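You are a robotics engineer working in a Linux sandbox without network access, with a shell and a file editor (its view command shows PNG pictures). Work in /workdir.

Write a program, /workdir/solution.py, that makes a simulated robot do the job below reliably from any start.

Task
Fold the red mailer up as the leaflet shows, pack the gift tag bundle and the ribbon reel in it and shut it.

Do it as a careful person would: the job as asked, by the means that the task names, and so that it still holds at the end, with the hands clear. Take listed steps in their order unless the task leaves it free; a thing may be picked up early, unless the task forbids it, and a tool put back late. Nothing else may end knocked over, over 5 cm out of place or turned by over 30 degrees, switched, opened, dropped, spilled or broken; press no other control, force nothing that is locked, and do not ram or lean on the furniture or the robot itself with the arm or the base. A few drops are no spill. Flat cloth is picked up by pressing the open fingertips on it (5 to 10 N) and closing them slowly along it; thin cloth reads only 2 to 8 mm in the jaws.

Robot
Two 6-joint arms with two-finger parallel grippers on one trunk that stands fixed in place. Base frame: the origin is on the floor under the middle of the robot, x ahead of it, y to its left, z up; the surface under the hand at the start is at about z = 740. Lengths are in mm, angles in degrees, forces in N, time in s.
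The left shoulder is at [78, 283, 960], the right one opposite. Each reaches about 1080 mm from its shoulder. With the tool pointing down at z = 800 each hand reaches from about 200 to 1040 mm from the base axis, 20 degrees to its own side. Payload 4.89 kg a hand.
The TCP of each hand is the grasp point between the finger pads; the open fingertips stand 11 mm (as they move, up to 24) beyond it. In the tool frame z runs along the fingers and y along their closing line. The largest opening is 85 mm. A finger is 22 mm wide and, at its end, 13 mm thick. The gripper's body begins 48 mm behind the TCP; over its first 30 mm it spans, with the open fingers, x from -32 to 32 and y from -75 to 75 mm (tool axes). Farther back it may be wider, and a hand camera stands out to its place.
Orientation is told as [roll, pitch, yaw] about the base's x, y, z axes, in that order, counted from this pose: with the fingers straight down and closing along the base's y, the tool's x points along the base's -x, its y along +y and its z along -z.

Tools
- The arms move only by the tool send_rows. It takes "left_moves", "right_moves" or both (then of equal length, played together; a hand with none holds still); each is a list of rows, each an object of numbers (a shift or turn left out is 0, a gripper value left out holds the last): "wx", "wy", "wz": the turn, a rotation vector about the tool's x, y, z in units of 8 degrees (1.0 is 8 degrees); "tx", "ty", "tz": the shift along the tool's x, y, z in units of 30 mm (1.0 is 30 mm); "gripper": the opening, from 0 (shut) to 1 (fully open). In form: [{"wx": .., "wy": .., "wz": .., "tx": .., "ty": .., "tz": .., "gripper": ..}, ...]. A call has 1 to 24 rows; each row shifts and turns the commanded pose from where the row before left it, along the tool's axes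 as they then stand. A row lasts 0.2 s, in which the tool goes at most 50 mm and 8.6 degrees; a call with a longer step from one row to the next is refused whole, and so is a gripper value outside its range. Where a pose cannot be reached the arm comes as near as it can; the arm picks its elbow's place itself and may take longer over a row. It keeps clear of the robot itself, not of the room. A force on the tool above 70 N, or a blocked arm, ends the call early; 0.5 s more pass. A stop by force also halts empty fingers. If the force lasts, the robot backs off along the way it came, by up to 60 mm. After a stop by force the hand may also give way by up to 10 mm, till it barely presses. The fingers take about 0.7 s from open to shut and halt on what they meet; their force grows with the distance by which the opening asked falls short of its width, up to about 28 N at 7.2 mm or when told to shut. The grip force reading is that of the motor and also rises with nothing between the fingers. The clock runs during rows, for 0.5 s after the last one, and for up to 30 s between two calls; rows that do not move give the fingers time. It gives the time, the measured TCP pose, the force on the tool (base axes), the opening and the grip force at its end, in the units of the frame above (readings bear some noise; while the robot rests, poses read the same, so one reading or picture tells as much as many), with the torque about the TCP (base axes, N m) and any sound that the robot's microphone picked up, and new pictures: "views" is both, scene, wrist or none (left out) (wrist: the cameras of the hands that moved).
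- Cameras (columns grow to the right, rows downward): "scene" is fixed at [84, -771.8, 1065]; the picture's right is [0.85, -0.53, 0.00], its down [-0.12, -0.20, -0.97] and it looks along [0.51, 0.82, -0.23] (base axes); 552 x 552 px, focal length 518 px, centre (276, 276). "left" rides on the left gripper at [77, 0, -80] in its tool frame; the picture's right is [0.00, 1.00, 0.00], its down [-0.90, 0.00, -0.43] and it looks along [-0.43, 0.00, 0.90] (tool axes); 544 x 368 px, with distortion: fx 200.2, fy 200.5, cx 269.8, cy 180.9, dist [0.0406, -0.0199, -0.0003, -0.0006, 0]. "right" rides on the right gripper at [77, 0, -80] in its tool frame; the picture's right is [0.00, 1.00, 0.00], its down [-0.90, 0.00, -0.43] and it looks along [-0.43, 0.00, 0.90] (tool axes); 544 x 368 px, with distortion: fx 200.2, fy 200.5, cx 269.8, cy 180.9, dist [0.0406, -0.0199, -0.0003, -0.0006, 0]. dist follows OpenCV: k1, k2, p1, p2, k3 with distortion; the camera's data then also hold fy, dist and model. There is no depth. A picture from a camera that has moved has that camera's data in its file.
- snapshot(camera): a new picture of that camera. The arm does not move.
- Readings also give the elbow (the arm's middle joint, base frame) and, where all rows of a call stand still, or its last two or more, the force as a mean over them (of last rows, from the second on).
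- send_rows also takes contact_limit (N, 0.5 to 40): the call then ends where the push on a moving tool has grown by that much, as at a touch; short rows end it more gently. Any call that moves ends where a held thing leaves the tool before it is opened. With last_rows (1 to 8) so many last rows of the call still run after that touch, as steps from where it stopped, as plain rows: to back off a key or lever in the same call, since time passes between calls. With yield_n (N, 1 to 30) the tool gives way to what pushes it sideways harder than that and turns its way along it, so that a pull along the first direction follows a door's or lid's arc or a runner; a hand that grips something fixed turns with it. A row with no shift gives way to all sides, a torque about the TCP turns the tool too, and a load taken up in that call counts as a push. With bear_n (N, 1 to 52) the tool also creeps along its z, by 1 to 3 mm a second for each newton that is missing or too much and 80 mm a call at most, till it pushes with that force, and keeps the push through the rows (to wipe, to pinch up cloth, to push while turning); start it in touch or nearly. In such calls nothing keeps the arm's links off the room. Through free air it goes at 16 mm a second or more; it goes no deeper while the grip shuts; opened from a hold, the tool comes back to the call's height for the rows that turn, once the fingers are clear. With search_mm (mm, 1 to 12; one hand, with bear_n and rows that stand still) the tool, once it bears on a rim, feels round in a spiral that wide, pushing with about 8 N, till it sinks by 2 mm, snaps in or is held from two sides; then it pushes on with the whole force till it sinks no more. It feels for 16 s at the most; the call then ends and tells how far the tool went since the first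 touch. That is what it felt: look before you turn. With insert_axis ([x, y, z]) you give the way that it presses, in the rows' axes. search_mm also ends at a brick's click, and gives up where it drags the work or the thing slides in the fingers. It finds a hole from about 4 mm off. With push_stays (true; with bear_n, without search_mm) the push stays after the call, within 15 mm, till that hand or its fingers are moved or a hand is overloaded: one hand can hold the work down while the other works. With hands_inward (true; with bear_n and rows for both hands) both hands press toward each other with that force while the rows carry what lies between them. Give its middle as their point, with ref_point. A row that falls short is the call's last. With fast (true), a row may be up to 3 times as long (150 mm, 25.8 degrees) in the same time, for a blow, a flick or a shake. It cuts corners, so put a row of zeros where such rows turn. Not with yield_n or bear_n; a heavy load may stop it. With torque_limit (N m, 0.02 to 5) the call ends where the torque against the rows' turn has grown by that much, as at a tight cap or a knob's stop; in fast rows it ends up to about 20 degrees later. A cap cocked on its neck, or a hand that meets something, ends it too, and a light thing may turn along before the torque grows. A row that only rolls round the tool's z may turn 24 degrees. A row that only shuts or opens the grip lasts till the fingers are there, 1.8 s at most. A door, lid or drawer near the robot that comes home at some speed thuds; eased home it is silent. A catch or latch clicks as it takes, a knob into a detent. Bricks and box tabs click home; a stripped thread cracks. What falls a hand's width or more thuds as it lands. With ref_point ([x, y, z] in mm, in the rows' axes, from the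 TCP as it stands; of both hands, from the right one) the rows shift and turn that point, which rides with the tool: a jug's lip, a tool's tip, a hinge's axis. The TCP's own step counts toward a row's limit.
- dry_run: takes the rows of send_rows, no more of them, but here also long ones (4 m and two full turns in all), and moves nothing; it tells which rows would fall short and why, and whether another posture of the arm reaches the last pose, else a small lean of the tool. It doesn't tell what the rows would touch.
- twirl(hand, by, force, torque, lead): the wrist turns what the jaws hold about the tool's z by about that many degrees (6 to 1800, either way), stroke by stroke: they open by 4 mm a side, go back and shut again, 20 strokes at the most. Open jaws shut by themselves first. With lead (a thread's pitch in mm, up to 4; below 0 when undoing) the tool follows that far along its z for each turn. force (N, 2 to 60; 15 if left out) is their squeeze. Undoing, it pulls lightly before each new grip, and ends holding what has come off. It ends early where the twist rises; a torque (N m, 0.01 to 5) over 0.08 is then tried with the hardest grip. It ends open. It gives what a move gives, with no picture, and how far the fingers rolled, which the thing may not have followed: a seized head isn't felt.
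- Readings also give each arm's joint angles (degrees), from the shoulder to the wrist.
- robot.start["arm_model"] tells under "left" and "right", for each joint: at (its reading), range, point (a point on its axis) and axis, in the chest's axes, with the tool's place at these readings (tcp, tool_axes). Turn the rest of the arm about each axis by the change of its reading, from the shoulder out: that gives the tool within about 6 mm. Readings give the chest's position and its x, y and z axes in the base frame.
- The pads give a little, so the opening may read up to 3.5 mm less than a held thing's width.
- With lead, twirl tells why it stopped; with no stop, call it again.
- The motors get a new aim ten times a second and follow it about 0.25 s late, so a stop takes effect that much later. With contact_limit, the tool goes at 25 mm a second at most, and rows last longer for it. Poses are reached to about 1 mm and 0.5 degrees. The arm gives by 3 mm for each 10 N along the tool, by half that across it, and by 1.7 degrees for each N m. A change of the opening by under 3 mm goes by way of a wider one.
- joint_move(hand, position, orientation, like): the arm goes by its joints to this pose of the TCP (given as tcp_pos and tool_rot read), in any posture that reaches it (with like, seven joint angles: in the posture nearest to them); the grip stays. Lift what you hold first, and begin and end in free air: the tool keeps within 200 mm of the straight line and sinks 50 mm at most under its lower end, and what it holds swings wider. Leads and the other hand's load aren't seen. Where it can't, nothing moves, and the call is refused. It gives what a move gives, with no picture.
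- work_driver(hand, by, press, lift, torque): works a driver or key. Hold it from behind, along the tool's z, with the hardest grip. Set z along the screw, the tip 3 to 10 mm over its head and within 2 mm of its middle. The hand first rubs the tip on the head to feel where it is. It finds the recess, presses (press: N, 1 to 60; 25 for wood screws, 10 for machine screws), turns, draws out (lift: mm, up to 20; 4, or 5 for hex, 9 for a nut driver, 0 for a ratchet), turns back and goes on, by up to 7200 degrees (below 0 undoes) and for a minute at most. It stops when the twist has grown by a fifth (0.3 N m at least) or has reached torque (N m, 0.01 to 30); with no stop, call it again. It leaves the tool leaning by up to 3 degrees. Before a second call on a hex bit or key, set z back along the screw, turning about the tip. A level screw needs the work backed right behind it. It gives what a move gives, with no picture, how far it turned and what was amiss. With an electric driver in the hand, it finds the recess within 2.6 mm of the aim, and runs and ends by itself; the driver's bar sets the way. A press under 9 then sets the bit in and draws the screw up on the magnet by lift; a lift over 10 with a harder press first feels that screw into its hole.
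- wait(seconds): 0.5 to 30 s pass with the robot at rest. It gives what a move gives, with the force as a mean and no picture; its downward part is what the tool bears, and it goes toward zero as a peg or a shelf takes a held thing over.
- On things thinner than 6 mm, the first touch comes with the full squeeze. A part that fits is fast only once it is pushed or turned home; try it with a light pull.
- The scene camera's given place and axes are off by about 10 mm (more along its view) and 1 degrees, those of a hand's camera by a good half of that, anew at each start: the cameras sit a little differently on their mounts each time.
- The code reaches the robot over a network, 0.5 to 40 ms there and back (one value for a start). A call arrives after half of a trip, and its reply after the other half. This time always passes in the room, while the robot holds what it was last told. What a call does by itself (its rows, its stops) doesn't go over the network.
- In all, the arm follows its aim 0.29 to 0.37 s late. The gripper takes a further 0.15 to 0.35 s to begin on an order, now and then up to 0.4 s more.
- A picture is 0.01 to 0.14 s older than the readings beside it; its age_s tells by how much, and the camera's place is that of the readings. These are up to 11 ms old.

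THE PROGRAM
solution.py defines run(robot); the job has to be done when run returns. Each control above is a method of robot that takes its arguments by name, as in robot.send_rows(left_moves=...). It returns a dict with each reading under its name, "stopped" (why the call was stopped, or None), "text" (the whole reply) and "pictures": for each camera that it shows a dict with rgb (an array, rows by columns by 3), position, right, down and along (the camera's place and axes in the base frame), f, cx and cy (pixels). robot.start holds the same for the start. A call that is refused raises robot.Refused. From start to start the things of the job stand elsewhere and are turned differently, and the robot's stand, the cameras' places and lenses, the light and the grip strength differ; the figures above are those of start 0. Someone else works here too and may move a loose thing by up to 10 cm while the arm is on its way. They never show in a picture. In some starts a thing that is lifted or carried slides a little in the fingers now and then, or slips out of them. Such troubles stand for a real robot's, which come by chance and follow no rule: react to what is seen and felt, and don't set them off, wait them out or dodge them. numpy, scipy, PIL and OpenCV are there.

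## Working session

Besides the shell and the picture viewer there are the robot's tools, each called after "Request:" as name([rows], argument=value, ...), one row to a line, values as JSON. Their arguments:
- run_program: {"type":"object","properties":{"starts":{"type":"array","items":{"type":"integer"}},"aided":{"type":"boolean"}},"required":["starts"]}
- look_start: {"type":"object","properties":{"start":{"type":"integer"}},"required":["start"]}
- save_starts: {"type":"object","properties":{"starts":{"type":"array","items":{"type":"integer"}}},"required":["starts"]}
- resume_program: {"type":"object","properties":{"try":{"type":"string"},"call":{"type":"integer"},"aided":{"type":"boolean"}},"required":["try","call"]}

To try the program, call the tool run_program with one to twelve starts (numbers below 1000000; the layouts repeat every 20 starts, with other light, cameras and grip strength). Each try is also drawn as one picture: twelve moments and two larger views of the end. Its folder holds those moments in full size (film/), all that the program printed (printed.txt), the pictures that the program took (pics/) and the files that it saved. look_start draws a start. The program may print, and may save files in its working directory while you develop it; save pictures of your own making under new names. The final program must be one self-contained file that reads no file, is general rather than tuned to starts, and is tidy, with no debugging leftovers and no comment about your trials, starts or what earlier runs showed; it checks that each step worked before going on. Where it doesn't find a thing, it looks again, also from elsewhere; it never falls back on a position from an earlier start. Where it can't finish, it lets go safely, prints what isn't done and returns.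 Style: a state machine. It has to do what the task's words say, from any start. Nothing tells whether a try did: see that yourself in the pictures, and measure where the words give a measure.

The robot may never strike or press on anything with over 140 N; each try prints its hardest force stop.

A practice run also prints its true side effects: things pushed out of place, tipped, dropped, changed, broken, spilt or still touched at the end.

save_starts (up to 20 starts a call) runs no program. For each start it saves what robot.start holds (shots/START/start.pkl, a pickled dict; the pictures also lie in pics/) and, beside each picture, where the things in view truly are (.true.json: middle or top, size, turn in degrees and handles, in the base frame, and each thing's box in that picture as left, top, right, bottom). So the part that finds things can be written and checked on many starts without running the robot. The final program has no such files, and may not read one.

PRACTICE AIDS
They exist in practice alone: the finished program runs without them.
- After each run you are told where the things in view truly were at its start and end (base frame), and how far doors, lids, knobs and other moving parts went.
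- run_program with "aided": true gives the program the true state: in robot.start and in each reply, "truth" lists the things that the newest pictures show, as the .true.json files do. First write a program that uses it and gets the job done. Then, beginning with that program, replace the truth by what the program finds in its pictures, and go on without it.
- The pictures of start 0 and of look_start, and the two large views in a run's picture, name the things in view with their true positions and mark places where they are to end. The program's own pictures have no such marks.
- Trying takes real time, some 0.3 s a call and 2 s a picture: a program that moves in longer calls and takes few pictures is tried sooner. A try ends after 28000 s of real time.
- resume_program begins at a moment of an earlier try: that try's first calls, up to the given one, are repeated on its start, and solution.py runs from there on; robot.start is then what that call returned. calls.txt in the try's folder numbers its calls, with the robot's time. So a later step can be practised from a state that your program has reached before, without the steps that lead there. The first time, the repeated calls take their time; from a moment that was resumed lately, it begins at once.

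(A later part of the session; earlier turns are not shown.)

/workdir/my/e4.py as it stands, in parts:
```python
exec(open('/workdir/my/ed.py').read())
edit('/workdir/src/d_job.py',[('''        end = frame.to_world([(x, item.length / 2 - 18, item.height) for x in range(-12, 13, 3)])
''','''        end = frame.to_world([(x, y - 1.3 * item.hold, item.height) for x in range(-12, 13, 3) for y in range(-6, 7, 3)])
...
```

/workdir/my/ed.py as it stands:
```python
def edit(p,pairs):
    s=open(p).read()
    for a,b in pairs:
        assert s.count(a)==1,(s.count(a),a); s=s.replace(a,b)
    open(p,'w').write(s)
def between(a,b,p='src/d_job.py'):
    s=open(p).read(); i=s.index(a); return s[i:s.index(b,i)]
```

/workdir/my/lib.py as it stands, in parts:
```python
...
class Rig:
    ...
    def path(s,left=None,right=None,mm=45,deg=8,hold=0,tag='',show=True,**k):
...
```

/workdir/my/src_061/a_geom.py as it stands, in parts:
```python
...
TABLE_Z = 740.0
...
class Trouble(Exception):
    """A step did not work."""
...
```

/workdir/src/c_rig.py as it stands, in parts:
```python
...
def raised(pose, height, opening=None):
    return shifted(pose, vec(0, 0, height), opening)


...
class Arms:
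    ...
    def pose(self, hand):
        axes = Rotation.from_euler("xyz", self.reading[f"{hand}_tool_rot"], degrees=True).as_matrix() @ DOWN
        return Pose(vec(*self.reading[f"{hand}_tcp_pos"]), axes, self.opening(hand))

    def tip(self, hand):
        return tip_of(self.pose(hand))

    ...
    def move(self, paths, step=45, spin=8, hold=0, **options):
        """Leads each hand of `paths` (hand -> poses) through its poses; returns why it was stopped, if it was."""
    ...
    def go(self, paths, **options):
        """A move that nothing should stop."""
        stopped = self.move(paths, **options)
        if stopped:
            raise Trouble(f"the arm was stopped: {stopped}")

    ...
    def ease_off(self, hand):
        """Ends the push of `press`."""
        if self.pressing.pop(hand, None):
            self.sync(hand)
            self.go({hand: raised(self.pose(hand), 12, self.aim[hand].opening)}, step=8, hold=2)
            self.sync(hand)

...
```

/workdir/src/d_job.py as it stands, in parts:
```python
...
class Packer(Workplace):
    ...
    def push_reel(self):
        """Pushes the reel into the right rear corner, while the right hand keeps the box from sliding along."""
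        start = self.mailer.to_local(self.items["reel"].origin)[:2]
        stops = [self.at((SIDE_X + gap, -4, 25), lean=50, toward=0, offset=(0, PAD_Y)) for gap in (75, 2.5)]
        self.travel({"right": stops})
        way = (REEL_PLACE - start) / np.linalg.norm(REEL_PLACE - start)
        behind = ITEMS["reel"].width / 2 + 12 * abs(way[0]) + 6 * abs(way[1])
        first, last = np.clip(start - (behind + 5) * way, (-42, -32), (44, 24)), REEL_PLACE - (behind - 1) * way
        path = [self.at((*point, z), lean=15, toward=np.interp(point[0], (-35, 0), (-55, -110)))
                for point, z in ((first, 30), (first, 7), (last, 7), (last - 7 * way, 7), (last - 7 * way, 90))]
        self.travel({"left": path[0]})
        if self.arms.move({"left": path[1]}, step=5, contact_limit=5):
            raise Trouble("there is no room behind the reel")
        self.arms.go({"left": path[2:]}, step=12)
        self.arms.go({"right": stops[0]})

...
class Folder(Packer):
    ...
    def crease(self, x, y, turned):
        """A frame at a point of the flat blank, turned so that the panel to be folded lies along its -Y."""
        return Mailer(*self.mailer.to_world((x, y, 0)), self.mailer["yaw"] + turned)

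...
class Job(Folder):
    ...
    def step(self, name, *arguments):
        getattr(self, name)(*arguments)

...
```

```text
truly, at the start (base frame, mm): red mailer middle [512.0, -78.0, 741.0], turned -152.0 degrees; gift tag bundle middle [577.0, 169.0, 748.0], turned -123.0 degrees; red mailer inside top [513.0, -82.0, 742.0], turned -152.0 degrees; ribbon reel middle [383.0, -291.0, 749.0], turned 25.0 degrees; red mailer tuck flap middle [622.0, -283.0, 741.0], turned to -0.0 degrees (shut 90.0, open 0.0); red mailer left front ear middle [563.0, 38.0, 741.0], turned to -0.0 degrees (shut 90.0, open 0.0); red mailer lid middle [587.0, -217.0, 741.0], turned to -0.0 degrees (shut 90.0, open 0.0); red mailer left lid wing middle [669.0, -174.0, 741.0], turned to 0.0 degrees (shut 90.0, open 0.0); red mailer front wall middle [474.0, -9.0, 741.0], turned to 0.0 degrees (shut 90.0, open 0.0); red mailer right lid wing middle [505.0, -263.0, 741.0], turned to 0.0 degrees (shut 90.0, open 0.0); red mailer left wall top middle [635.0, -12.0, 741.0], turned to -0.0 degrees (shut 90.0, open 0.0); red mailer left inner wall middle [661.0, 3.0, 741.0], turned to -0.0 degrees (shut 90.0, open 0.0); red mailer left outer wall middle [608.0, -26.0, 741.0], turned to -0.0 degrees (shut 90.0, open 0.0); mailer leaflet middle [863.0, -80.0, 873.0], turned -88.0 degrees; red mailer back wall middle [549.0, -148.0, 741.0], turned to -0.0 degrees (shut 90.0, open 0.0); red mailer left back ear middle [637.0, -99.0, 741.0], turned to 0.0 degrees (shut 90.0, open 0.0)
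truly, at the end (base frame, mm): red mailer right wall top middle [424.0, -77.0, 798.0], turned to 86.8 degrees (shut 90.0, open 0.0); red mailer left wall top middle [432.0, 80.0, 798.0], turned to 86.9 degrees (shut 90.0, open 0.0); red mailer right lid wing middle [424.0, -70.0, 775.0], turned to 91.3 degrees (shut 90.0, open 0.0); red mailer right outer wall middle [424.0, -79.0, 770.0], turned to 89.5 degrees (shut 90.0, open 0.0); red mailer right inner wall middle [425.0, -74.0, 771.0], turned to 92.5 degrees (shut 90.0, open 0.0); red mailer right front ear middle [394.0, -75.0, 769.0], turned to 89.4 degrees (shut 90.0, open 0.0); red mailer lid middle [428.0, 2.0, 796.0], turned to 91.1 degrees (shut 90.0, open 0.0); red mailer left lid wing middle [432.0, 73.0, 775.0], turned to 93.5 degrees (shut 90.0, open 0.0); red mailer left outer wall middle [433.0, 83.0, 770.0], turned to 89.5 degrees (shut 90.0, open 0.0); red mailer left inner wall middle [432.0, 78.0, 770.0], turned to 92.4 degrees (shut 90.0, open 0.0); red mailer left front ear middle [402.0, 82.0, 769.0], turned to 89.7 degrees (shut 90.0, open 0.0); red mailer tuck flap middle [379.0, 4.0, 769.0], turned to 88.4 degrees (shut 90.0, open 0.0); red mailer front wall middle [375.0, 4.0, 769.0], turned to 85.8 degrees (shut 90.0, open 0.0); red mailer back wall middle [479.0, -1.0, 770.0], turned to 91.2 degrees (shut 90.0, open 0.0); mailer leaflet middle [863.0, -80.0, 873.0], turned -88.0 degrees
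truly, parts that move: red mailer tuck flap turns from 90 (shut) to 0 (open) degrees: -0 at the start, -0 to 102.4 on the way, 88.4 at the end; red mailer left front ear turns from 90 (shut) to 0 (open) degrees: -0 at the start, -16.7 to 159.7 on the way, 89.7 at the end; red mailer lid turns from 90 (shut) to 0 (open) degrees: -0 at the start, -32.4 to 91.1 on the way, 91.1 at the end; red mailer left lid wing turns from 90 (shut) to 0 (open) degrees: 0 at the start, 0 to 158.9 on the way, 93.5 at the end; red mailer front wall turns from 90 (shut) to 0 (open) degrees: 0 at the start, 0 to 148.4 on the way, 85.8 at the end; red mailer right lid wing turns from 90 (shut) to 0 (open) degrees: 0 at the start, 0 to 155.4 on the way, 91.3 at the end; red mailer left wall top turns from 90 (shut) to 0 (open) degrees: -0 at the start, -1 to 88.6 on the way, 86.9 at the end; red mailer left inner wall turns from 90 (shut) to 0 (open) degrees: -0 at the start, -0 to 155.8 on the way, 92.4 at the end
pack bundle: the arm was stopped: stopped in row 11 (left hand): the held thing left the tool; the commanded pose is now the measured one
The mailer is packed and shut.

start 111: the program ran to its end; ended at 830 s after 355 calls; force stops 0; side effects: none; picture: runs/064_start111/film.png
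truly, at the start (base frame, mm): red mailer middle [485.0, -163.0, 741.0], turned -96.0 degrees; gift tag bundle middle [565.0, 97.0, 748.0], turned -63.0 degrees; red mailer inside top [489.0, -164.0, 742.0], turned -96.0 degrees; ribbon reel middle [396.0, -442.0, 749.0], turned 45.0 degrees; snow card middle [558.0, -740.0, 796.0], turned -90.0 degrees; red mailer left inner wall middle [502.0, 6.0, 741.0], turned to -0.0 degrees (shut 90.0, open 0.0); village card middle [510.0, -740.0, 796.0], turned -90.0 degrees; mountain card middle [606.0, -740.0, 796.0], turned -90.0 degrees; red mailer left wall top middle [499.0, -24.0, 741.0], turned to -0.0 degrees (shut 90.0, open 0.0); backing card middle [654.0, -740.0, 796.0], turned -90.0 degrees; red mailer left outer wall middle [496.0, -54.0, 741.0], turned to -0.0 degrees (shut 90.0, open 0.0); red mailer left back ear middle [572.0, -71.0, 741.0], turned to 0.0 degrees (shut 90.0, open 0.0); card holder middle [582.0, -740.0, 754.0], turned -90.0 degrees; red mailer left front ear middle [417.0, -55.0, 741.0], turned to -0.0 degrees (shut 90.0, open 0.0); red mailer left lid wing middle [652.0, -86.0, 741.0], turned to 0.0 degrees (shut 90.0, open 0.0); frame lid middle [395.0, -740.0, 753.0], turned -90.0 degrees
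truly, at the end (base frame, mm): red mailer right wall top middle [436.0, -76.0, 798.0], turned to 85.4 degrees (shut 90.0, open 0.0); red mailer left wall top middle [433.0, 81.0, 798.0], turned to 86.5 degrees (shut 90.0, open 0.0); red mailer right lid wing middle [435.0, -68.0, 775.0], turned to 93.6 degrees (shut 90.0, open 0.0); red mailer right outer wall middle [436.0, -78.0, 770.0], turned to 89.5 degrees (shut 90.0, open 0.0); red mailer right inner wall middle [435.0, -73.0, 771.0], turned to 93.9 degrees (shut 90.0, open 0.0); red mailer lid middle [434.0, 3.0, 796.0], turned to 90.5 degrees (shut 90.0, open 0.0); red mailer left lid wing middle [432.0, 74.0, 775.0], turned to 94.2 degrees (shut 90.0, open 0.0); red mailer left outer wall middle [433.0, 84.0, 770.0], turned to 89.5 degrees (shut 90.0, open 0.0); red mailer left inner wall middle [433.0, 79.0, 771.0], turned to 92.7 degrees (shut 90.0, open 0.0); red mailer back wall middle [484.0, 4.0, 770.0], turned to 91.3 degrees (shut 90.0, open 0.0); red mailer tuck flap middle [385.0, 2.0, 769.0], turned to 88.9 degrees (shut 90.0, open 0.0); red mailer left front ear middle [402.0, 81.0, 769.0], turned to 89.7 degrees (shut 90.0, open 0.0); red mailer front wall middle [381.0, 2.0, 769.0], turned to 85.8 degrees (shut 90.0, open 0.0); mailer leaflet middle [878.0, -104.0, 873.0], turned -91.0 degrees
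truly, parts that move: red mailer left inner wall turns from 90 (shut) to 0 (open) degrees: -0 at the start, -0 to 155.9 on the way, 92.7 at the end; red mailer left wall top turns from 90 (shut) to 0 (open) degrees: -0 at the start, -1 to 88.2 on the way, 86.5 at the end; red mailer left outer wall turns from 90 (shut) to 0 (open) degrees: -0 at the start, -0.1 to 90.5 on the way, 89.5 at the end; red mailer left back ear turns from 90 (shut) to 0 (open) degrees: 0 at the start, -15 to 147.5 on the way, 89.5 at the end; red mailer left front ear turns from 90 (shut) to 0 (open) degrees: -0 at the start, -11.8 to 160.2 on the way, 89.7 at the end; red mailer left lid wing turns from 90 (shut) to 0 (open) degrees: 0 at the start, 0 to 160.6 on the way, 94.2 at the end; red mailer back wall turns from 90 (shut) to 0 (open) degrees: -0 at the start, -0 to 106.9 on the way, 91.3 at the end; red mailer right outer wall turns from 90 (shut) to 0 (open) degrees: -0 at the start, -0.4 to 90.4 on the way, 89.5 at the end
The mailer is packed and shut.

start 116: the program ran to its end; ended at 843 s after 356 calls; force stops 0; side effects: none; picture: runs/064_start116/film.png
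truly, at the start (base frame, mm): red mailer middle [563.0, -152.0, 741.0], turned -59.0 degrees; gift tag bundle middle [638.0, 242.0, 748.0], turned -118.0 degrees; red mailer inside top [567.0, -150.0, 742.0], turned -59.0 degrees; ribbon reel middle [517.0, -448.0, 749.0], turned -131.0 degrees; red mailer left lid wing middle [650.0, 11.0, 741.0], turned to 0.0 degrees (shut 90.0, open 0.0); red mailer right inner wall middle [652.0, -297.0, 741.0], turned to -0.0 degrees (shut 90.0, open 0.0); red mailer left back ear middle [578.0, -25.0, 741.0], turned to 0.0 degrees (shut 90.0, open 0.0); red mailer right wall top middle [636.0, -272.0, 741.0], turned to -0.0 degrees (shut 90.0, open 0.0); red mailer right front ear middle [549.0, -278.0, 741.0], turned to -0.0 degrees (shut 90.0, open 0.0); red mailer right outer wall middle [620.0, -245.0, 741.0], turned to -0.0 degrees (shut 90.0, open 0.0); red mailer left inner wall middle [475.0, -6.0, 741.0], turned to -0.0 degrees (shut 90.0, open 0.0); red mailer left wall top middle [490.0, -32.0, 741.0], turned to -0.0 degrees (shut 90.0, open 0.0); red mailer tuck flap middle [762.0, -31.0, 741.0], turned to -0.0 degrees (shut 90.0, open 0.0); red mailer lid middle [698.0, -70.0, 741.0], turned to -0.0 degrees (shut 90.0, open 0.0); red mailer left outer wall middle [506.0, -58.0, 741.0], turned to -0.0 degrees (shut 90.0, open 0.0); red mailer right back ear middle [682.0, -197.0, 741.0], turned to 0.0 degrees (shut 90.0, open 0.0)
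truly, at the end (base frame, mm): red mailer right wall top middle [577.0, -75.0, 798.0], turned to 86.8 degrees (shut 90.0, open 0.0); red mailer left wall top middle [582.0, 82.0, 798.0], turned to 86.2 degrees (shut 90.0, open 0.0); red mailer right lid wing middle [577.0, -67.0, 775.0], turned to 94.8 degrees (shut 90.0, open 0.0); red mailer right outer wall middle [577.0, -78.0, 770.0], turned to 89.5 degrees (shut 90.0, open 0.0); red mailer right inner wall middle [577.0, -73.0, 771.0], turned to 92.5 degrees (shut 90.0, open 0.0); red mailer right front ear middle [546.0, -74.0, 769.0], turned to 89.4 degrees (shut 90.0, open 0.0); red mailer lid middle [579.0, 3.0, 796.0], turned to 91.0 degrees (shut 90.0, open 0.0); red mailer left lid wing middle [582.0, 73.0, 775.0], turned to 96.9 degrees (shut 90.0, open 0.0); red mailer left outer wall middle [582.0, 84.0, 770.0], turned to 89.5 degrees (shut 90.0, open 0.0); red mailer left inner wall middle [582.0, 79.0, 771.0], turned to 93.0 degrees (shut 90.0, open 0.0); red mailer left front ear middle [552.0, 83.0, 769.0], turned to 89.4 degrees (shut 90.0, open 0.0); red mailer back wall middle [630.0, 2.0, 770.0], turned to 91.3 degrees (shut 90.0, open 0.0); red mailer tuck flap middle [530.0, 5.0, 768.0], turned to 88.5 degrees (shut 90.0, open 0.0); red mailer front wall middle [527.0, 5.0, 769.0], turned to 85.9 degrees (shut 90.0, open 0.0); mailer leaflet middle [1007.0, 34.0, 873.0], turned -89.0 degrees
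truly, parts that move: red mailer left lid wing turns from 90 (shut) to 0 (open) degrees: 0 at the start, 0 to 164.6 on the way, 96.9 at the end; red mailer right inner wall turns from 90 (shut) to 0 (open) degrees: -0 at the start, -0 to 156 on the way, 92.5 at the end; red mailer left back ear turns from 90 (shut) to 0 (open) degrees: 0 at the start, -17.7 to 150.7 on the way, 89.5 at the end; red mailer right wall top turns from 90 (shut) to 0 (open) degrees: -0 at the start, -0 to 89 on the way, 86.8 at the end; red mailer right front ear turns from 90 (shut) to 0 (open) degrees: -0 at the start, -9.7 to 153.9 on the way, 89.4 at the end; red mailer right outer wall turns from 90 (shut) to 0 (open) degrees: -0 at the start, -0 to 90.4 on the way, 89.5 at the end; red mailer left inner wall turns from 90 (shut) to 0 (open) degrees: -0 at the start, -0 to 155.9 on the way, 93 at the end; red mailer left wall top turns from 90 (shut) to 0 (open) degrees: -0 at the start, -1.1 to 88 on the way, 86.2 at the end
The mailer is packed and shut.

start 100: the program ran to its end; ended at 987 s after 417 calls; force stops 0; side effects: none; picture: runs/064_start100/film.png
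truly, at the start (base frame, mm): red mailer middle [680.0, 227.0, 742.0], turned -99.0 degrees; gift tag bundle middle [520.0, 402.0, 748.0], turned 109.0 degrees; red mailer inside top [684.0, 227.0, 743.0], turned -99.0 degrees; ribbon reel middle [642.0, -355.0, 749.0], turned 62.0 degrees; red mailer left front ear middle [618.0, 339.0, 742.0], turned to -0.0 degrees (shut 90.0, open 0.0); red mailer front wall middle [602.0, 239.0, 741.0], turned to 0.0 degrees (shut 90.0, open 0.0); red mailer right inner wall middle [654.0, 59.0, 742.0], turned to -0.0 degrees (shut 90.0, open 0.0); red mailer left wall top middle [701.0, 366.0, 742.0], turned to -0.0 degrees (shut 90.0, open 0.0); red mailer left inner wall middle [706.0, 396.0, 742.0], turned to -0.0 degrees (shut 90.0, open 0.0); red mailer left outer wall middle [696.0, 336.0, 742.0], turned to -0.0 degrees (shut 90.0, open 0.0); red mailer right wall top middle [659.0, 89.0, 742.0], turned to -0.0 degrees (shut 90.0, open 0.0); red mailer right front ear middle [588.0, 140.0, 741.0], turned to 0.1 degrees (shut 90.0, open 0.0); red mailer right outer wall middle [663.0, 119.0, 742.0], turned to -0.0 degrees (shut 90.0, open 0.0); red mailer right back ear middle [742.0, 116.0, 742.0], turned to -0.0 degrees (shut 90.0, open 0.0)
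truly, at the end (base frame, mm): red mailer right wall top middle [585.0, -80.0, 798.0], turned to 85.8 degrees (shut 90.0, open 0.0); red mailer left wall top middle [587.0, 78.0, 798.0], turned to 86.4 degrees (shut 90.0, open 0.0); red mailer right lid wing middle [585.0, -73.0, 775.0], turned to 92.9 degrees (shut 90.0, open 0.0); red mailer right outer wall middle [585.0, -82.0, 770.0], turned to 89.5 degrees (shut 90.0, open 0.0); red mailer right inner wall middle [585.0, -77.0, 771.0], turned to 93.5 degrees (shut 90.0, open 0.0); red mailer right front ear middle [554.0, -79.0, 769.0], turned to 89.4 degrees (shut 90.0, open 0.0); red mailer lid middle [586.0, -1.0, 796.0], turned to 91.0 degrees (shut 90.0, open 0.0); red mailer left lid wing middle [587.0, 70.0, 775.0], turned to 94.4 degrees (shut 90.0, open 0.0); red mailer left outer wall middle [587.0, 80.0, 770.0], turned to 89.5 degrees (shut 90.0, open 0.0); red mailer left inner wall middle [587.0, 75.0, 771.0], turned to 92.9 degrees (shut 90.0, open 0.0); red mailer left front ear middle [556.0, 78.0, 769.0], turned to 89.5 degrees (shut 90.0, open 0.0); red mailer back wall middle [636.0, -2.0, 770.0], turned to 91.3 degrees (shut 90.0, open 0.0); red mailer tuck flap middle [537.0, 0.0, 769.0], turned to 88.5 degrees (shut 90.0, open 0.0); red mailer front wall middle [533.0, 0.0, 769.0], turned to 85.8 degrees (shut 90.0, open 0.0); mailer leaflet middle [990.0, 43.0, 873.0], turned -99.0 degrees
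truly, parts that move: red mailer left front ear turns from 90 (shut) to 0 (open) degrees: -0 at the start, -11.8 to 160.1 on the way, 89.5 at the end; red mailer front wall turns from 90 (shut) to 0 (open) degrees: 0 at the start, 0 to 146.7 on the way, 85.8 at the end; red mailer right inner wall turns from 90 (shut) to 0 (open) degrees: -0 at the start, -0 to 155.9 on the way, 93.5 at the end; red mailer left wall top turns from 90 (shut) to 0 (open) degrees: -0 at the start, -1.1 to 88.1 on the way, 86.4 at the end; red mailer left inner wall turns from 90 (shut) to 0 (open) degrees: -0 at the start, -0 to 155.9 on the way, 92.9 at the end; red mailer left outer wall turns from 90 (shut) to 0 (open) degrees: -0 at the start, -0.2 to 90.5 on the way, 89.5 at the end; red mailer right wall top turns from 90 (shut) to 0 (open) degrees: -0 at the start, -0 to 88.3 on the way, 85.8 at the end; red mailer right front ear turns from 90 (shut) to 0 (open) degrees: 0.1 at the start, -11.8 to 158.7 on the way, 89.4 at the end
The mailer is packed and shut.
```

```bash
cd /workdir; ./S2 064 170 10; for d in runs/064*; do echo $d $(grep -E 'press<hold_box' $d/log.txt | grep -oE 'L\([-0-9]+' | tr '\n' ' ') '|' $(grep -E 'wait<(crease_flap|press_lid)' $d/log.txt | grep -oE 'L\([-0-9]+' | tr '\n' ' '); done
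```

```text
--- runs/064_start100 #417 987s repeats: clear_away bundle,
!! The mailer is packed and shut.
TRUE LFE=90 front=86 RI=94 LT=86 LI=93 LO=90 RT=86 RFE=89 RO=90 RBE=90 back=91 LBE=90 RW=93 LW=94 lid=91 flap=88
--- runs/064_start101 #410 914s repeats: pack bundle,recover,
#33 53s travel<carry L(-189,-234,34.7)o34 STOP:stopped in row 10 (left hand): the held thing left the tool; the commanded pose is now the measured one BUN[645, 242, 748, 
!! clear_away bundle: the arm was stopped: stopped in row 10 (left hand): the held thing left the tool; the commanded pose is now the measured one
#288 635s travel<carry L(-210,-30,80.7)o44 BUN[417, 208, 807, -180, 35]
!! pack bundle: the gift tag bundle has slid in the fingers
!! The mailer is packed and shut.
TRUE RW=92 lid=91 RBE=90 flap=88 back=92 RO=90 LW=94 RT=87 RI=92 LBE=90 LFE=90 RFE=89 front=86 LT=86 LO=90 LI=93
--- runs/064_start102 #428 942s repeats: pack bundle,place,recover,
#22 33s travel<carry L(-252,-340,35.3)o34 STOP:stopped in row 6 (left hand): the held thing left the tool; the commanded pose is now the measured one BUN[588, 276, 748, 1
!! clear_away bundle: the arm was stopped: stopped in row 6 (left hand): the held thing left the tool; the commanded pose is now the measured one
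#294 634s travel<carry L(-306,-23,119.5)o44 BUN[501, 209, 846, -175, 35]
!! pack bundle: the gift tag bundle has slid in the fingers
!! The mailer is packed and shut.
TRUE flap=88 lid=91 LFE=90 RW=95 LI=93 LW=97 LT=86 back=91 RBE=90 LO=90 LBE=90 front=87 RO=90 RT=87 RI=92 RFE=89
--- runs/064_start103 #447 998s repeats: pack bundle,pack reel,place,recover,
#227 534s travel<carry R(214,-12,79.4)o42 STOP:stopped in row 9 (right hand): the held thing left the tool; the commanded pose is now the measured one REEL[584, -242, 749
!! pack reel: the arm was stopped: stopped in row 9 (right hand): the held thing left the tool; the commanded pose is now the measured one
#265 600s push_reel<pack L(-36,20,6.1)o0 STOP
!! pack reel: there is no room behind the reel
#302 673s travel<carry L(-12,-17,79.5)o34
!! pack bundle: the gift tag bundle is not between the fingers
!! The mailer is packed and shut.
TRUE LFE=90 RI=93 front=86 RBE=90 RT=86 RW=92 RO=90 LT=86 LO=90 LI=93 RFE=89 back=91 lid=91 LBE=90 LW=95 flap=88
--- runs/064_start104 #415 929s repeats: pack bundle,pack reel,place,recover,
#220 520s travel<carry R(2,23,76.7)o42
!! pack reel: the ribbon reel is not between the fingers
!! pack bundle: the mailer does not look as it should
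!! The mailer is packed and shut.
TRUE flap=88 LW=94 lid=91 RW=95 LBE=90 back=91 front=87 RFE=89 LFE=90 RBE=90 RO=90 RT=86 RI=93 LO=90 LT=86 LI=93
--- runs/064_start106 #358 831s repeats: 
!! The mailer is packed and shut.
TRUE flap=90 front=86 lid=90 LFE=90 LW=95 RW=92 RFE=89 back=92 LO=90 LBE=90 LT=86 RBE=90 LI=93 RO=90 RT=86 RI=93
--- runs/064_start107 #378 900s repeats: clear_away bundle,
#20 32s travel<carry L(-88,-209,36.0)o34 F(-0.4,1.3,-0.3) STOP:stopped in row 8 (left hand): the held thing left the tool; the commanded pose is now the measured one BUN[
!! clear_away bundle: the arm was stopped: stopped in row 8 (left hand): the held thing left the tool; the commanded pose is now the measured one
!! The mailer is packed and shut.
TRUE RW=92 flap=88 lid=91 RBE=90 front=86 LFE=89 back=91 RFE=89 LW=93 RO=90 RT=86 RI=94 LO=90 LBE=90 LT=86 LI=93
--- runs/064_start108 #425 948s repeats: pack bundle,place,
#281 624s travel<carry L(-15,-16,79.0)o35
!! pack bundle: the gift tag bundle is not between the fingers
!! The mailer is packed and shut.
TRUE LW=96 LBE=90 lid=91 flap=88 LI=92 LT=87 LO=90 back=92 RI=92 RT=87 RO=90 RFE=89 RBE=90 front=86 RW=94 LFE=90
--- runs/064_start109 #385 879s repeats: pack reel,
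#245 556s push_reel<pack L(-38,27,5.3)o0 F(0.9,1.0,1.4) STOP
!! pack reel: there is no room behind the reel
!! The mailer is packed and shut.
TRUE RI=93 RT=86 RO=90 RBE=90 RFE=89 LI=92 LT=87 RW=89 LFE=90 LO=90 front=86 back=91 LBE=90 lid=91 flap=88 LW=95
--- runs/064_start110 #376 871s repeats: pack bundle,
#257 591s travel<carry L(-210,-28,76.5)o34 STOP:stopped in row 11 (left hand): the held thing left the tool; the commanded pose is now the measured one BUN[514, 221, 748,
!! pack bundle: the arm was stopped: stopped in row 11 (left hand): the held thing left the tool; the commanded pose is now the measured one
!! The mailer is packed and shut.
TRUE flap=88 LFE=90 lid=91 LW=94 front=86 RW=91 LT=87 LI=92 LO=90 back=91 LBE=90 RBE=90 RO=90 RT=87 RI=92 RFE=89
--- runs/064_start111 #355 830s repeats: 
!! The mailer is packed and shut.
TRUE LI=93 LT=86 LO=90 LBE=90 LFE=90 LW=94 back=91 front=86 RO=90 RBE=90 RT=85 RFE=89 RI=94 lid=90 RW=94 flap=89
--- runs/064_start116 #356 843s repeats: 
!! The mailer is packed and shut.
TRUE LW=97 RI=92 LBE=90 RT=87 RFE=89 RO=90 LI=93 LT=86 flap=88 lid=91 LO=90 RBE=90 back=92 front=86 LFE=89 RW=95
runs/064_start100 L(-82 L(-84 | L(-82 L(-85 L(-85
runs/064_start101 L(-83 L(-84 | L(-83 L(-84 L(-84
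runs/064_start102 L(-81 L(-82 | L(-81 L(-83 L(-84
runs/064_start103 L(-83 L(-83 | L(-83 L(-84 L(-84
runs/064_start104 L(-85 L(-85 | L(-85 L(-85 L(-86
runs/064_start106 L(-83 L(-84 | L(-83 L(-85 L(-85
runs/064_start107 L(-86 L(-86 | L(-87 L(-87 L(-88
runs/064_start108 L(-84 L(-84 | L(-83 L(-84 L(-84
runs/064_start109 L(-82 L(-84 | L(-83 L(-84 L(-85
runs/064_start110 L(-82 L(-84 | L(-83 L(-85 L(-85
runs/064_start111 L(-83 L(-84 | L(-84 L(-84 L(-85
runs/064_start116 L(-83 L(-84 | L(-84 L(-84 L(-84
```

```bash
cd /workdir; ./L 064_start109 240 262 | cut -c1-140; echo; ./L 064_start104 214 345 | grep -v 'locate\|withdraw\|overview\|inspect\|stand_aside' | cut -c1-150
```

```text
#242 546s travel<stand_aside L(-330,-8,181.0)o85
#243 550s travel<push_reel R(89,-3,20.9)o0
#244 554s travel<push_reel L(-38,19,32.1)o0
#245 556s push_reel<pack L(-38,27,5.3)o0 F(0.9,1.0,1.4) STOP
!! pack reel: there is no room behind the reel
== recover at call 245
#246 559s withdraw<recover L(-30,12,241.1)o0
#247 562s withdraw<recover R(136,-5,243.7)o0
#248 565s travel<overview L(-189,-75,325.9)o85 R(192,-70,330.4)o85
#251 567s travel<overview L(-172,52,330.3)o85 R(167,58,327.8)o85
   locate #253 moved 0.5 share 0.99 0.01 err(0.2,-0.9,0.3) lid:5/0 LFE:95/89
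   find reel [585.  -4.] -90 err [0. 0.] False
   find bundle [777. 257.] -72 err [ 0. -2.] -2
#254 574s travel<inspect L(-123,88,245.1)o85 R(127,3,243.9)o85
   locate #256 moved 1.0 share 0.98 0.03 err(-0.3,-0.5,0.0) lid:5/0 LFE:95/89
== pack reel at call 256
#257 580s travel<stand_aside L(-331,-5,181.9)o85
#258 582s travel<look_in_box R(-1,37,246.5)o85
   locate #260 moved 1.1 share 0.98 0.01 err(0.6,-1.2,0.2) lid:5/0 LFE:95/89
   find reel [584.2  -4.7] -90 err [-0.8 -0.7] False
#261 585s travel<stand_aside L(-329,-8,175.7)o85
#262 589s travel<push_reel R(91,-1,18.3)o0

#214 508s grip<pick R(332,134,6.4)o52 REEL[665, -332, 749, -74, 0]
#216 511s travel<carry R(212,-10,79.6)o52 REEL[519, -214, 822, -73, 0]
#217 514s travel<carry R(112,-10,80.5)o52 REEL[517, -114, 823, -73, 0]
#218 516s check_level<put_in R(112,-11,82.1)o61 REEL[515, -115, 749, -69, 0]
#219 517s check_level<put_in R(112,-10,77.9)o42
#220 520s travel<carry R(2,23,76.7)o42
!! pack reel: the ribbon reel is not between the fingers
== recover at call 220
   find bundle [510. 329.] -162 err [-2. -2.] -5
   find reel [ 516. -115.] -90 err [1. 0.] False
== make_room reel at call 233
#234 543s travel<approach L(-63,-54,75.0)o35
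#237 546s approach<pinch L(-42,-51,31.1)o35
#238 547s grip<shut_on_card L(-41,-53,30.6)o2 F(0.2,0.3,1.8) M[527, 0, 742, -89, 1]
#239 550s make_room L(-41,-53,30.7)o2 F(1.0,-0.6,2.3) M[525, 107, 742, -89, 1]
#240 551s grip<let_go L(-40,-55,30.9)o35
#241 552s let_go<make_room L(-62,-59,74.6)o35 F(0.6,-1.0,0.7)
== pack reel at call 244
#246 563s travel<sight R(223,38,110.7)o85
   find reel [ 515.5 -114. ] -90 err [0.5 1. ] False
#248 565s pick<put_in R(220,-12,44.0)o79
   find reel [ 514.5 -115. ] -90 err [-0.5  0. ] False
#250 567s pick<put_in R(221,-11,13.0)o79
#251 569s grip<pick R(221,-9,6.0)o52 REEL[515, -113, 749, -70, 0]
#253 571s travel<carry R(210,-6,78.7)o52 REEL[518, -103, 822, -69, 0]
#255 574s travel<carry R(4,21,77.8)o52 REEL[546, 104, 821, -69, 0]
#259 577s travel<carry R(2,20,75.5)o52 REEL[545, 105, 819, -69, 0]
#260 582s set_down<put_in R(2,23,7.9)o52 STOP REEL[547, 106, 751, -69, 0]
#261 584s set_down<put_in R(2,22,9.1)o59
#262 586s set_down<put_in R(2,23,88.6)o59
#263 588s travel<look_in_box R(-1,39,243.9)o85
   find reel [546.8 106.3] -90 err [-0.2  0.3] False
#267 595s travel<push_reel R(88,-3,23.4)o0
#268 599s travel<push_reel L(-42,21,31.3)o0
#269 601s push_reel<pack L(-40,20,5.9)o0
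#270 604s push_reel<pack L(-0,19,89.6)o0 F(-1.3,0.9,-0.7) REEL[547, 67, 751, -64, 0]
#271 605s push_reel<pack R(158,-3,20.6)o0
#272 607s travel<look_in_box L(1,39,243.6)o85
   find reel [547.7  67.2] -90 err [0.7 0.2] False
== pack bundle at call 274
#276 616s travel<sight L(-177,2,108.3)o85
   find bundle [512.5 330. ] -158 err [ 0.5 -1. ] 0
#278 619s pick<put_in L(-239,-21,41.1)o70
   find bundle [511.5 332. ] -158 err [-0.5  1. ] 0
#280 621s pick<put_in L(-239,-24,11.0)o70 F(-1.2,0.1,0.7)
#281 623s grip<pick L(-239,-23,5.5)o44 BUN[510, 330, 748, 113, 0]
!! pack bundle: the mailer does not look as it should
== recover at call 282
   find bundle [510. 329.] -162 err [ 0. -1.] -5
== pack bundle at call 296
#298 652s travel<sight L(-172,-0,110.4)o85
   find bundle [509.5 330. ] -153 err [-0.5  0. ] 4
#300 654s pick<put_in L(-241,-23,42.5)o70
   find bundle [510.  330.5] -158 err [0.  0.5] 0
#302 657s pick<put_in L(-241,-23,8.2)o70
#303 658s grip<pick L(-241,-23,2.6)o44
#305 663s travel<carry L(-214,-30,77.7)o44 BUN[516, 321, 823, -180, 0]
#307 666s travel<carry L(-13,-15,80.4)o44 BUN[531, 120, 826, -179, 0]
#311 668s travel<carry L(-13,-17,74.5)o44 BUN[528, 121, 820, -179, 1]
#312 674s set_down<put_in L(-13,-17,4.6)o44 STOP BUN[529, 121, 750, -179, 0]
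#313 676s set_down<put_in L(-11,-16,5.8)o50 M[525, 110, 741, -90, 0] BUN[528, 123, 750, -180, 0] REEL[547, 70, 751, -64, 0]
#314 677s set_down<put_in L(-11,-17,84.6)o50
#315 679s travel<look_in_box L(2,39,245.3)o85
   find bundle [528.  123.2] -90 err [-0.   0.2] 0
== place at call 317
#319 687s travel<approach L(1,-56,75.6)o41
#322 690s approach<pinch L(-1,-53,26.2)o41
#323 691s grip<shut_on_card L(-1,-53,24.5)o2
#324 695s place L(-1,-52,24.6)o2 M[513, -1, 741, -90, 0] BUN[516, 12, 750, -180, 0] REEL[535, -41, 751, -64, 0]
#325 696s grip<let_go L(-1,-53,26.2)o40
#326 697s let_go<place L(-0,-55,76.7)o40
== fold_wing right at call 329
#331 710s travel<approach L(-86,73,240.3)o50 F(0.2,1.6,0.1)
#332 712s travel<approach L(-78,73,205.3)o50
#335 714s approach<pinch L(-41,67,145.7)o50
#336 716s grip<shut_on_card L(-39,66,143.2)o2
#337 721s travel<sweep R(106,92,120.3)o0 M[515, -1, 741, -90, 0] BUN[518, 12, 750, -180, 0]
#338 726s sweep<fold_wing R(61,32,119.7)o0 RW=137 BUN[517, 13, 750, 180, 0]
#339 728s sweep<fold_wing R(46,41,120.7)o0 RW=162 BUN[518, 13, 750, -180, 0]
#340 734s wait<sweep L(-40,65,143.2)o2 R(46,41,120.6)o0
#341 737s sweep<fold_wing R(103,14,173.8)o0 RW=95
#342 738s grip<let_go L(-40,65,144.6)o40
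#343 739s let_go<fold_wing L(-80,70,203.2)o40 F(0.1,0.3,-1.4)
== fold_wing left at call 347
```

```bash
cd /workdir; ./L 064_start102 284 345 | grep -v 'locate\|overview\|inspect\|stand_aside' | cut -c1-150; echo;  ./L 064_start108 276 345 | grep -v 'locate\|withdraw\|overview\|inspect\|stand_aside' | cut -c1-150
```

```text
#285 617s travel<sight L(-259,128,109.7)o84
   find bundle [589.  274.5] -104 err [ 1.  -1.5] 0
#287 624s pick<put_in L(-276,58,18.6)o70
#288 624s pick<put_in L(-278,55,15.7)o70 F(-0.6,-1.3,0.3)
#289 626s grip<pick L(-277,59,11.3)o44 BUN[588, 273, 748, 168, 0]
#291 629s travel<carry L(-211,-31,80.4)o44 BUN[497, 208, 806, -176, 35]
#292 632s travel<carry L(-105,-20,78.9)o44 M[536, -95, 741, -85, 0] BUN[522, 10, 805, -175, 35] REEL[559, -128, 751, 85, 0]
#294 634s travel<carry L(-306,-23,119.5)o44 BUN[501, 209, 846, -175, 35]
!! pack bundle: the gift tag bundle has slid in the fingers
== recover at call 294
#295 639s feel<withdraw L(-305,-23,43.5)o44 STOP BUN[501, 209, 770, -175, 35]
#296 641s withdraw<recover L(-305,-23,46.4)o60 BUN[493, 207, 748, -175, 0]
#297 643s withdraw<recover R(229,-43,179.2)o85
#298 646s withdraw<recover L(-305,-23,246.6)o60
#299 647s withdraw<recover R(229,-44,244.1)o85
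   find bundle [492. 206.] -90 err [-1. -1.] -5
== pack bundle at call 308
#310 667s travel<sight L(-298,35,110.0)o85
   find bundle [494.5 207. ] -86 err [1.5 0. ] 0
#312 669s pick<put_in L(-304,-35,42.1)o70
   find bundle [493.5 206. ] -86 err [ 0.5 -1. ] 0
#314 672s pick<put_in L(-304,-36,9.5)o70
#315 673s grip<pick L(-304,-36,3.8)o44
#317 676s travel<carry L(-213,-31,79.2)o44 BUN[506, 116, 824, -174, 0]
#319 679s travel<carry L(-11,-15,79.7)o44 BUN[539, -84, 824, -174, 0]
#323 681s travel<carry L(-12,-15,74.8)o44 BUN[539, -82, 819, -174, 0]
#324 686s set_down<put_in L(-12,-15,23.6)o44 STOP BUN[539, -82, 768, -174, 0]
#325 687s set_down<put_in L(-11,-15,24.5)o50 BUN[539, -82, 758, -174, 25]
#326 689s set_down<put_in L(-12,-14,106.1)o50
#327 691s travel<look_in_box L(2,39,246.9)o85
   find bundle [541.  -82.3] -86 err [ 2.  -0.3] -2
== place at call 329
#331 701s travel<approach R(1,-57,75.4)o40
#334 703s approach<pinch R(0,-51,28.2)o40 BUN[539, -79, 750, -172, 0]
#335 704s grip<shut_on_card R(0,-52,26.5)o2 BUN[543, -79, 751, -172, 1] REEL[562, -128, 752, 84, 1]
#336 708s place R(1,-53,26.3)o2 F(3.8,0.3,4.8) M[517, 1, 742, -90, 1] BUN[523, 16, 751, -177, 1] REEL[538, -34, 753, 79, 1]
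#337 710s grip<let_go R(0,-52,27.8)o40 REEL[538, -34, 751, 79, 0]
#338 711s let_go<place R(0,-57,75.6)o40 lid=-0
== fold_wing right at call 342
#344 726s travel<approach L(-85,72,241.4)o50
#345 728s travel<approach L(-78,71,204.7)o50

#277 616s travel<carry L(-213,-28,79.6)o45 BUN[408, 211, 823, 178, 0]
#278 618s travel<carry L(-84,-30,78.0)o45 BUN[406, 81, 821, 177, 0]
#279 620s check_level<put_in L(-85,-30,80.9)o60 BUN[401, 125, 748, 178, 180]
#280 622s check_level<put_in L(-85,-29,77.1)o35
#281 624s travel<carry L(-15,-16,79.0)o35
!! pack bundle: the gift tag bundle is not between the fingers
== recover at call 281
   find bundle [399. 125.] -90 err [-2.  0.] 2
== make_room bundle at call 294
#295 648s travel<approach R(65,-56,74.0)o35
#298 651s approach<pinch R(41,-53,34.2)o35
#299 652s grip<shut_on_card R(41,-53,33.3)o2
#300 654s make_room R(41,-53,33.1)o2 F(-0.9,-0.3,3.6) M[417, -94, 741, -90, 0] REEL[440, -132, 751, 154, 0]
#301 656s grip<let_go R(41,-53,33.2)o35
#302 657s let_go<make_room R(63,-57,76.5)o35
== pack bundle at call 305
#307 669s travel<sight L(-219,30,112.0)o85
   find bundle [400. 126.] -94 err [-1.  1.] -2
#309 672s pick<put_in L(-221,-34,40.6)o70
   find bundle [400.5 126.5] -94 err [-0.5  1.5] -2
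#311 674s pick<put_in L(-222,-34,8.6)o70
#312 676s grip<pick L(-222,-34,2.8)o44 BUN[401, 126, 748, 176, 180]
#314 678s travel<carry L(-213,-30,77.3)o44 BUN[405, 119, 823, -179, 180]
#316 681s travel<carry L(-12,-17,78.9)o44 BUN[418, -81, 824, -179, 179]
#320 684s travel<carry L(-14,-15,76.0)o44 BUN[421, -80, 821, -179, 179]
#321 689s set_down<put_in L(-15,-18,6.8)o44 BUN[418, -79, 752, -179, 180]
#322 690s set_down<put_in L(-15,-17,4.9)o44 BUN[418, -79, 750, -179, 180]
#323 692s set_down<put_in L(-11,-17,4.7)o50 M[417, -91, 741, -90, 0] BUN[417, -76, 750, -179, 180] REEL[439, -130, 751, 153, 0]
#324 693s set_down<put_in L(-12,-17,84.2)o50
#325 696s travel<look_in_box L(0,40,245.3)o85
   find bundle [417.7 -76.8] -90 err [-0.3  0.2] -1
== place at call 327
#329 705s travel<approach R(-3,-57,77.5)o40
#332 707s approach<pinch R(3,-54,23.4)o40
#333 709s grip<shut_on_card R(3,-53,22.0)o2
#334 712s place R(3,-53,22.0)o2 M[413, 1, 741, -90, 0] BUN[414, 15, 750, -179, 180] REEL[435, -37, 751, 153, 0]
#335 714s grip<let_go R(3,-53,23.5)o40
#336 714s let_go<place R(3,-55,73.8)o40
== fold_wing right at call 339
#341 729s travel<approach L(-88,73,240.4)o50
#342 731s travel<approach L(-81,74,204.8)o50
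#345 733s approach<pinch L(-41,67,146.3)o50
```

```bash
cd /workdir; cat > my/e5.py <<'EOF'
exec(open('/workdir/my/ed.py').read())
edit('/workdir/src/d_job.py',[('''        if self.arms.move({"left": path[1]}, step=5, contact_limit=5):
            raise Trouble("there is no room behind the reel")
''','''        self.arms.move({"left": path[1]}, step=5, contact_limit=5)
        if self.arms.tip("left")[2] > TABLE_Z + 12:
            raise Trouble("there is no room behind the reel")
''')])
edit('/workdir/src/c_rig.py',[('''            self.go({hand: raised(self.pose(hand), 12, self.aim[hand].opening)}, step=8, hold=2)
''','''            self.move({hand: raised(self.pose(hand), 12, self.aim[hand].opening)}, step=8, hold=2)
''')])
s=open('/workdir/src/a_geom.py').read()
if not s.startswith('"""'):
    open('/workdir/src/a_geom.py','w').write('''"""Folds the red mailer, packs the ribbon reel and the gift tag bundle in it, and shuts it.

A model of the card blank is fitted to the hand cameras' pictures, which gives the mailer's pose and the angle of each
crease. From these, `Job.next_state` picks the next step. A step that goes wrong leads to the state "recover", which
lets go and looks again. Lengths are in mm, angles in degrees and forces in N.
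"""
'''+s)
EOF
python3 my/e5.py; ./b.py final; cp -r src my/src_065; head -20 solution.py; wc -l solution.py; awk 'length>125' solution.py | wc -l; python3 -m pyflakes solution.py 2>&1 | head; grep -n -i -E 'truth|open\(|debug|trial|start [0-9]' solution.py
```

```text
"""Folds the red mailer, packs the ribbon reel and the gift tag bundle in it, and shuts it.

A model of the card blank is fitted to the hand cameras' pictures, which gives the mailer's pose and the angle of each
crease. From these, `Job.next_state` picks the next step. A step that goes wrong leads to the state "recover", which
lets go and looks again. Lengths are in mm, angles in degrees and forces in N.
"""
import re
from collections import Counter, namedtuple
from functools import partial

import cv2
import numpy as np
from scipy.ndimage import map_coordinates
from scipy.spatial.transform import Rotation

HANDS = ("left", "right")
SIDE = {"left": -1, "right": 1}
OTHER = {"left": "right", "right": "left"}
TABLE_Z = 740.0
FACING = -90  # the mailer's yaw with its front wall toward the robot
1591 solution.py
4
python3.13: No module named pyflakes
```

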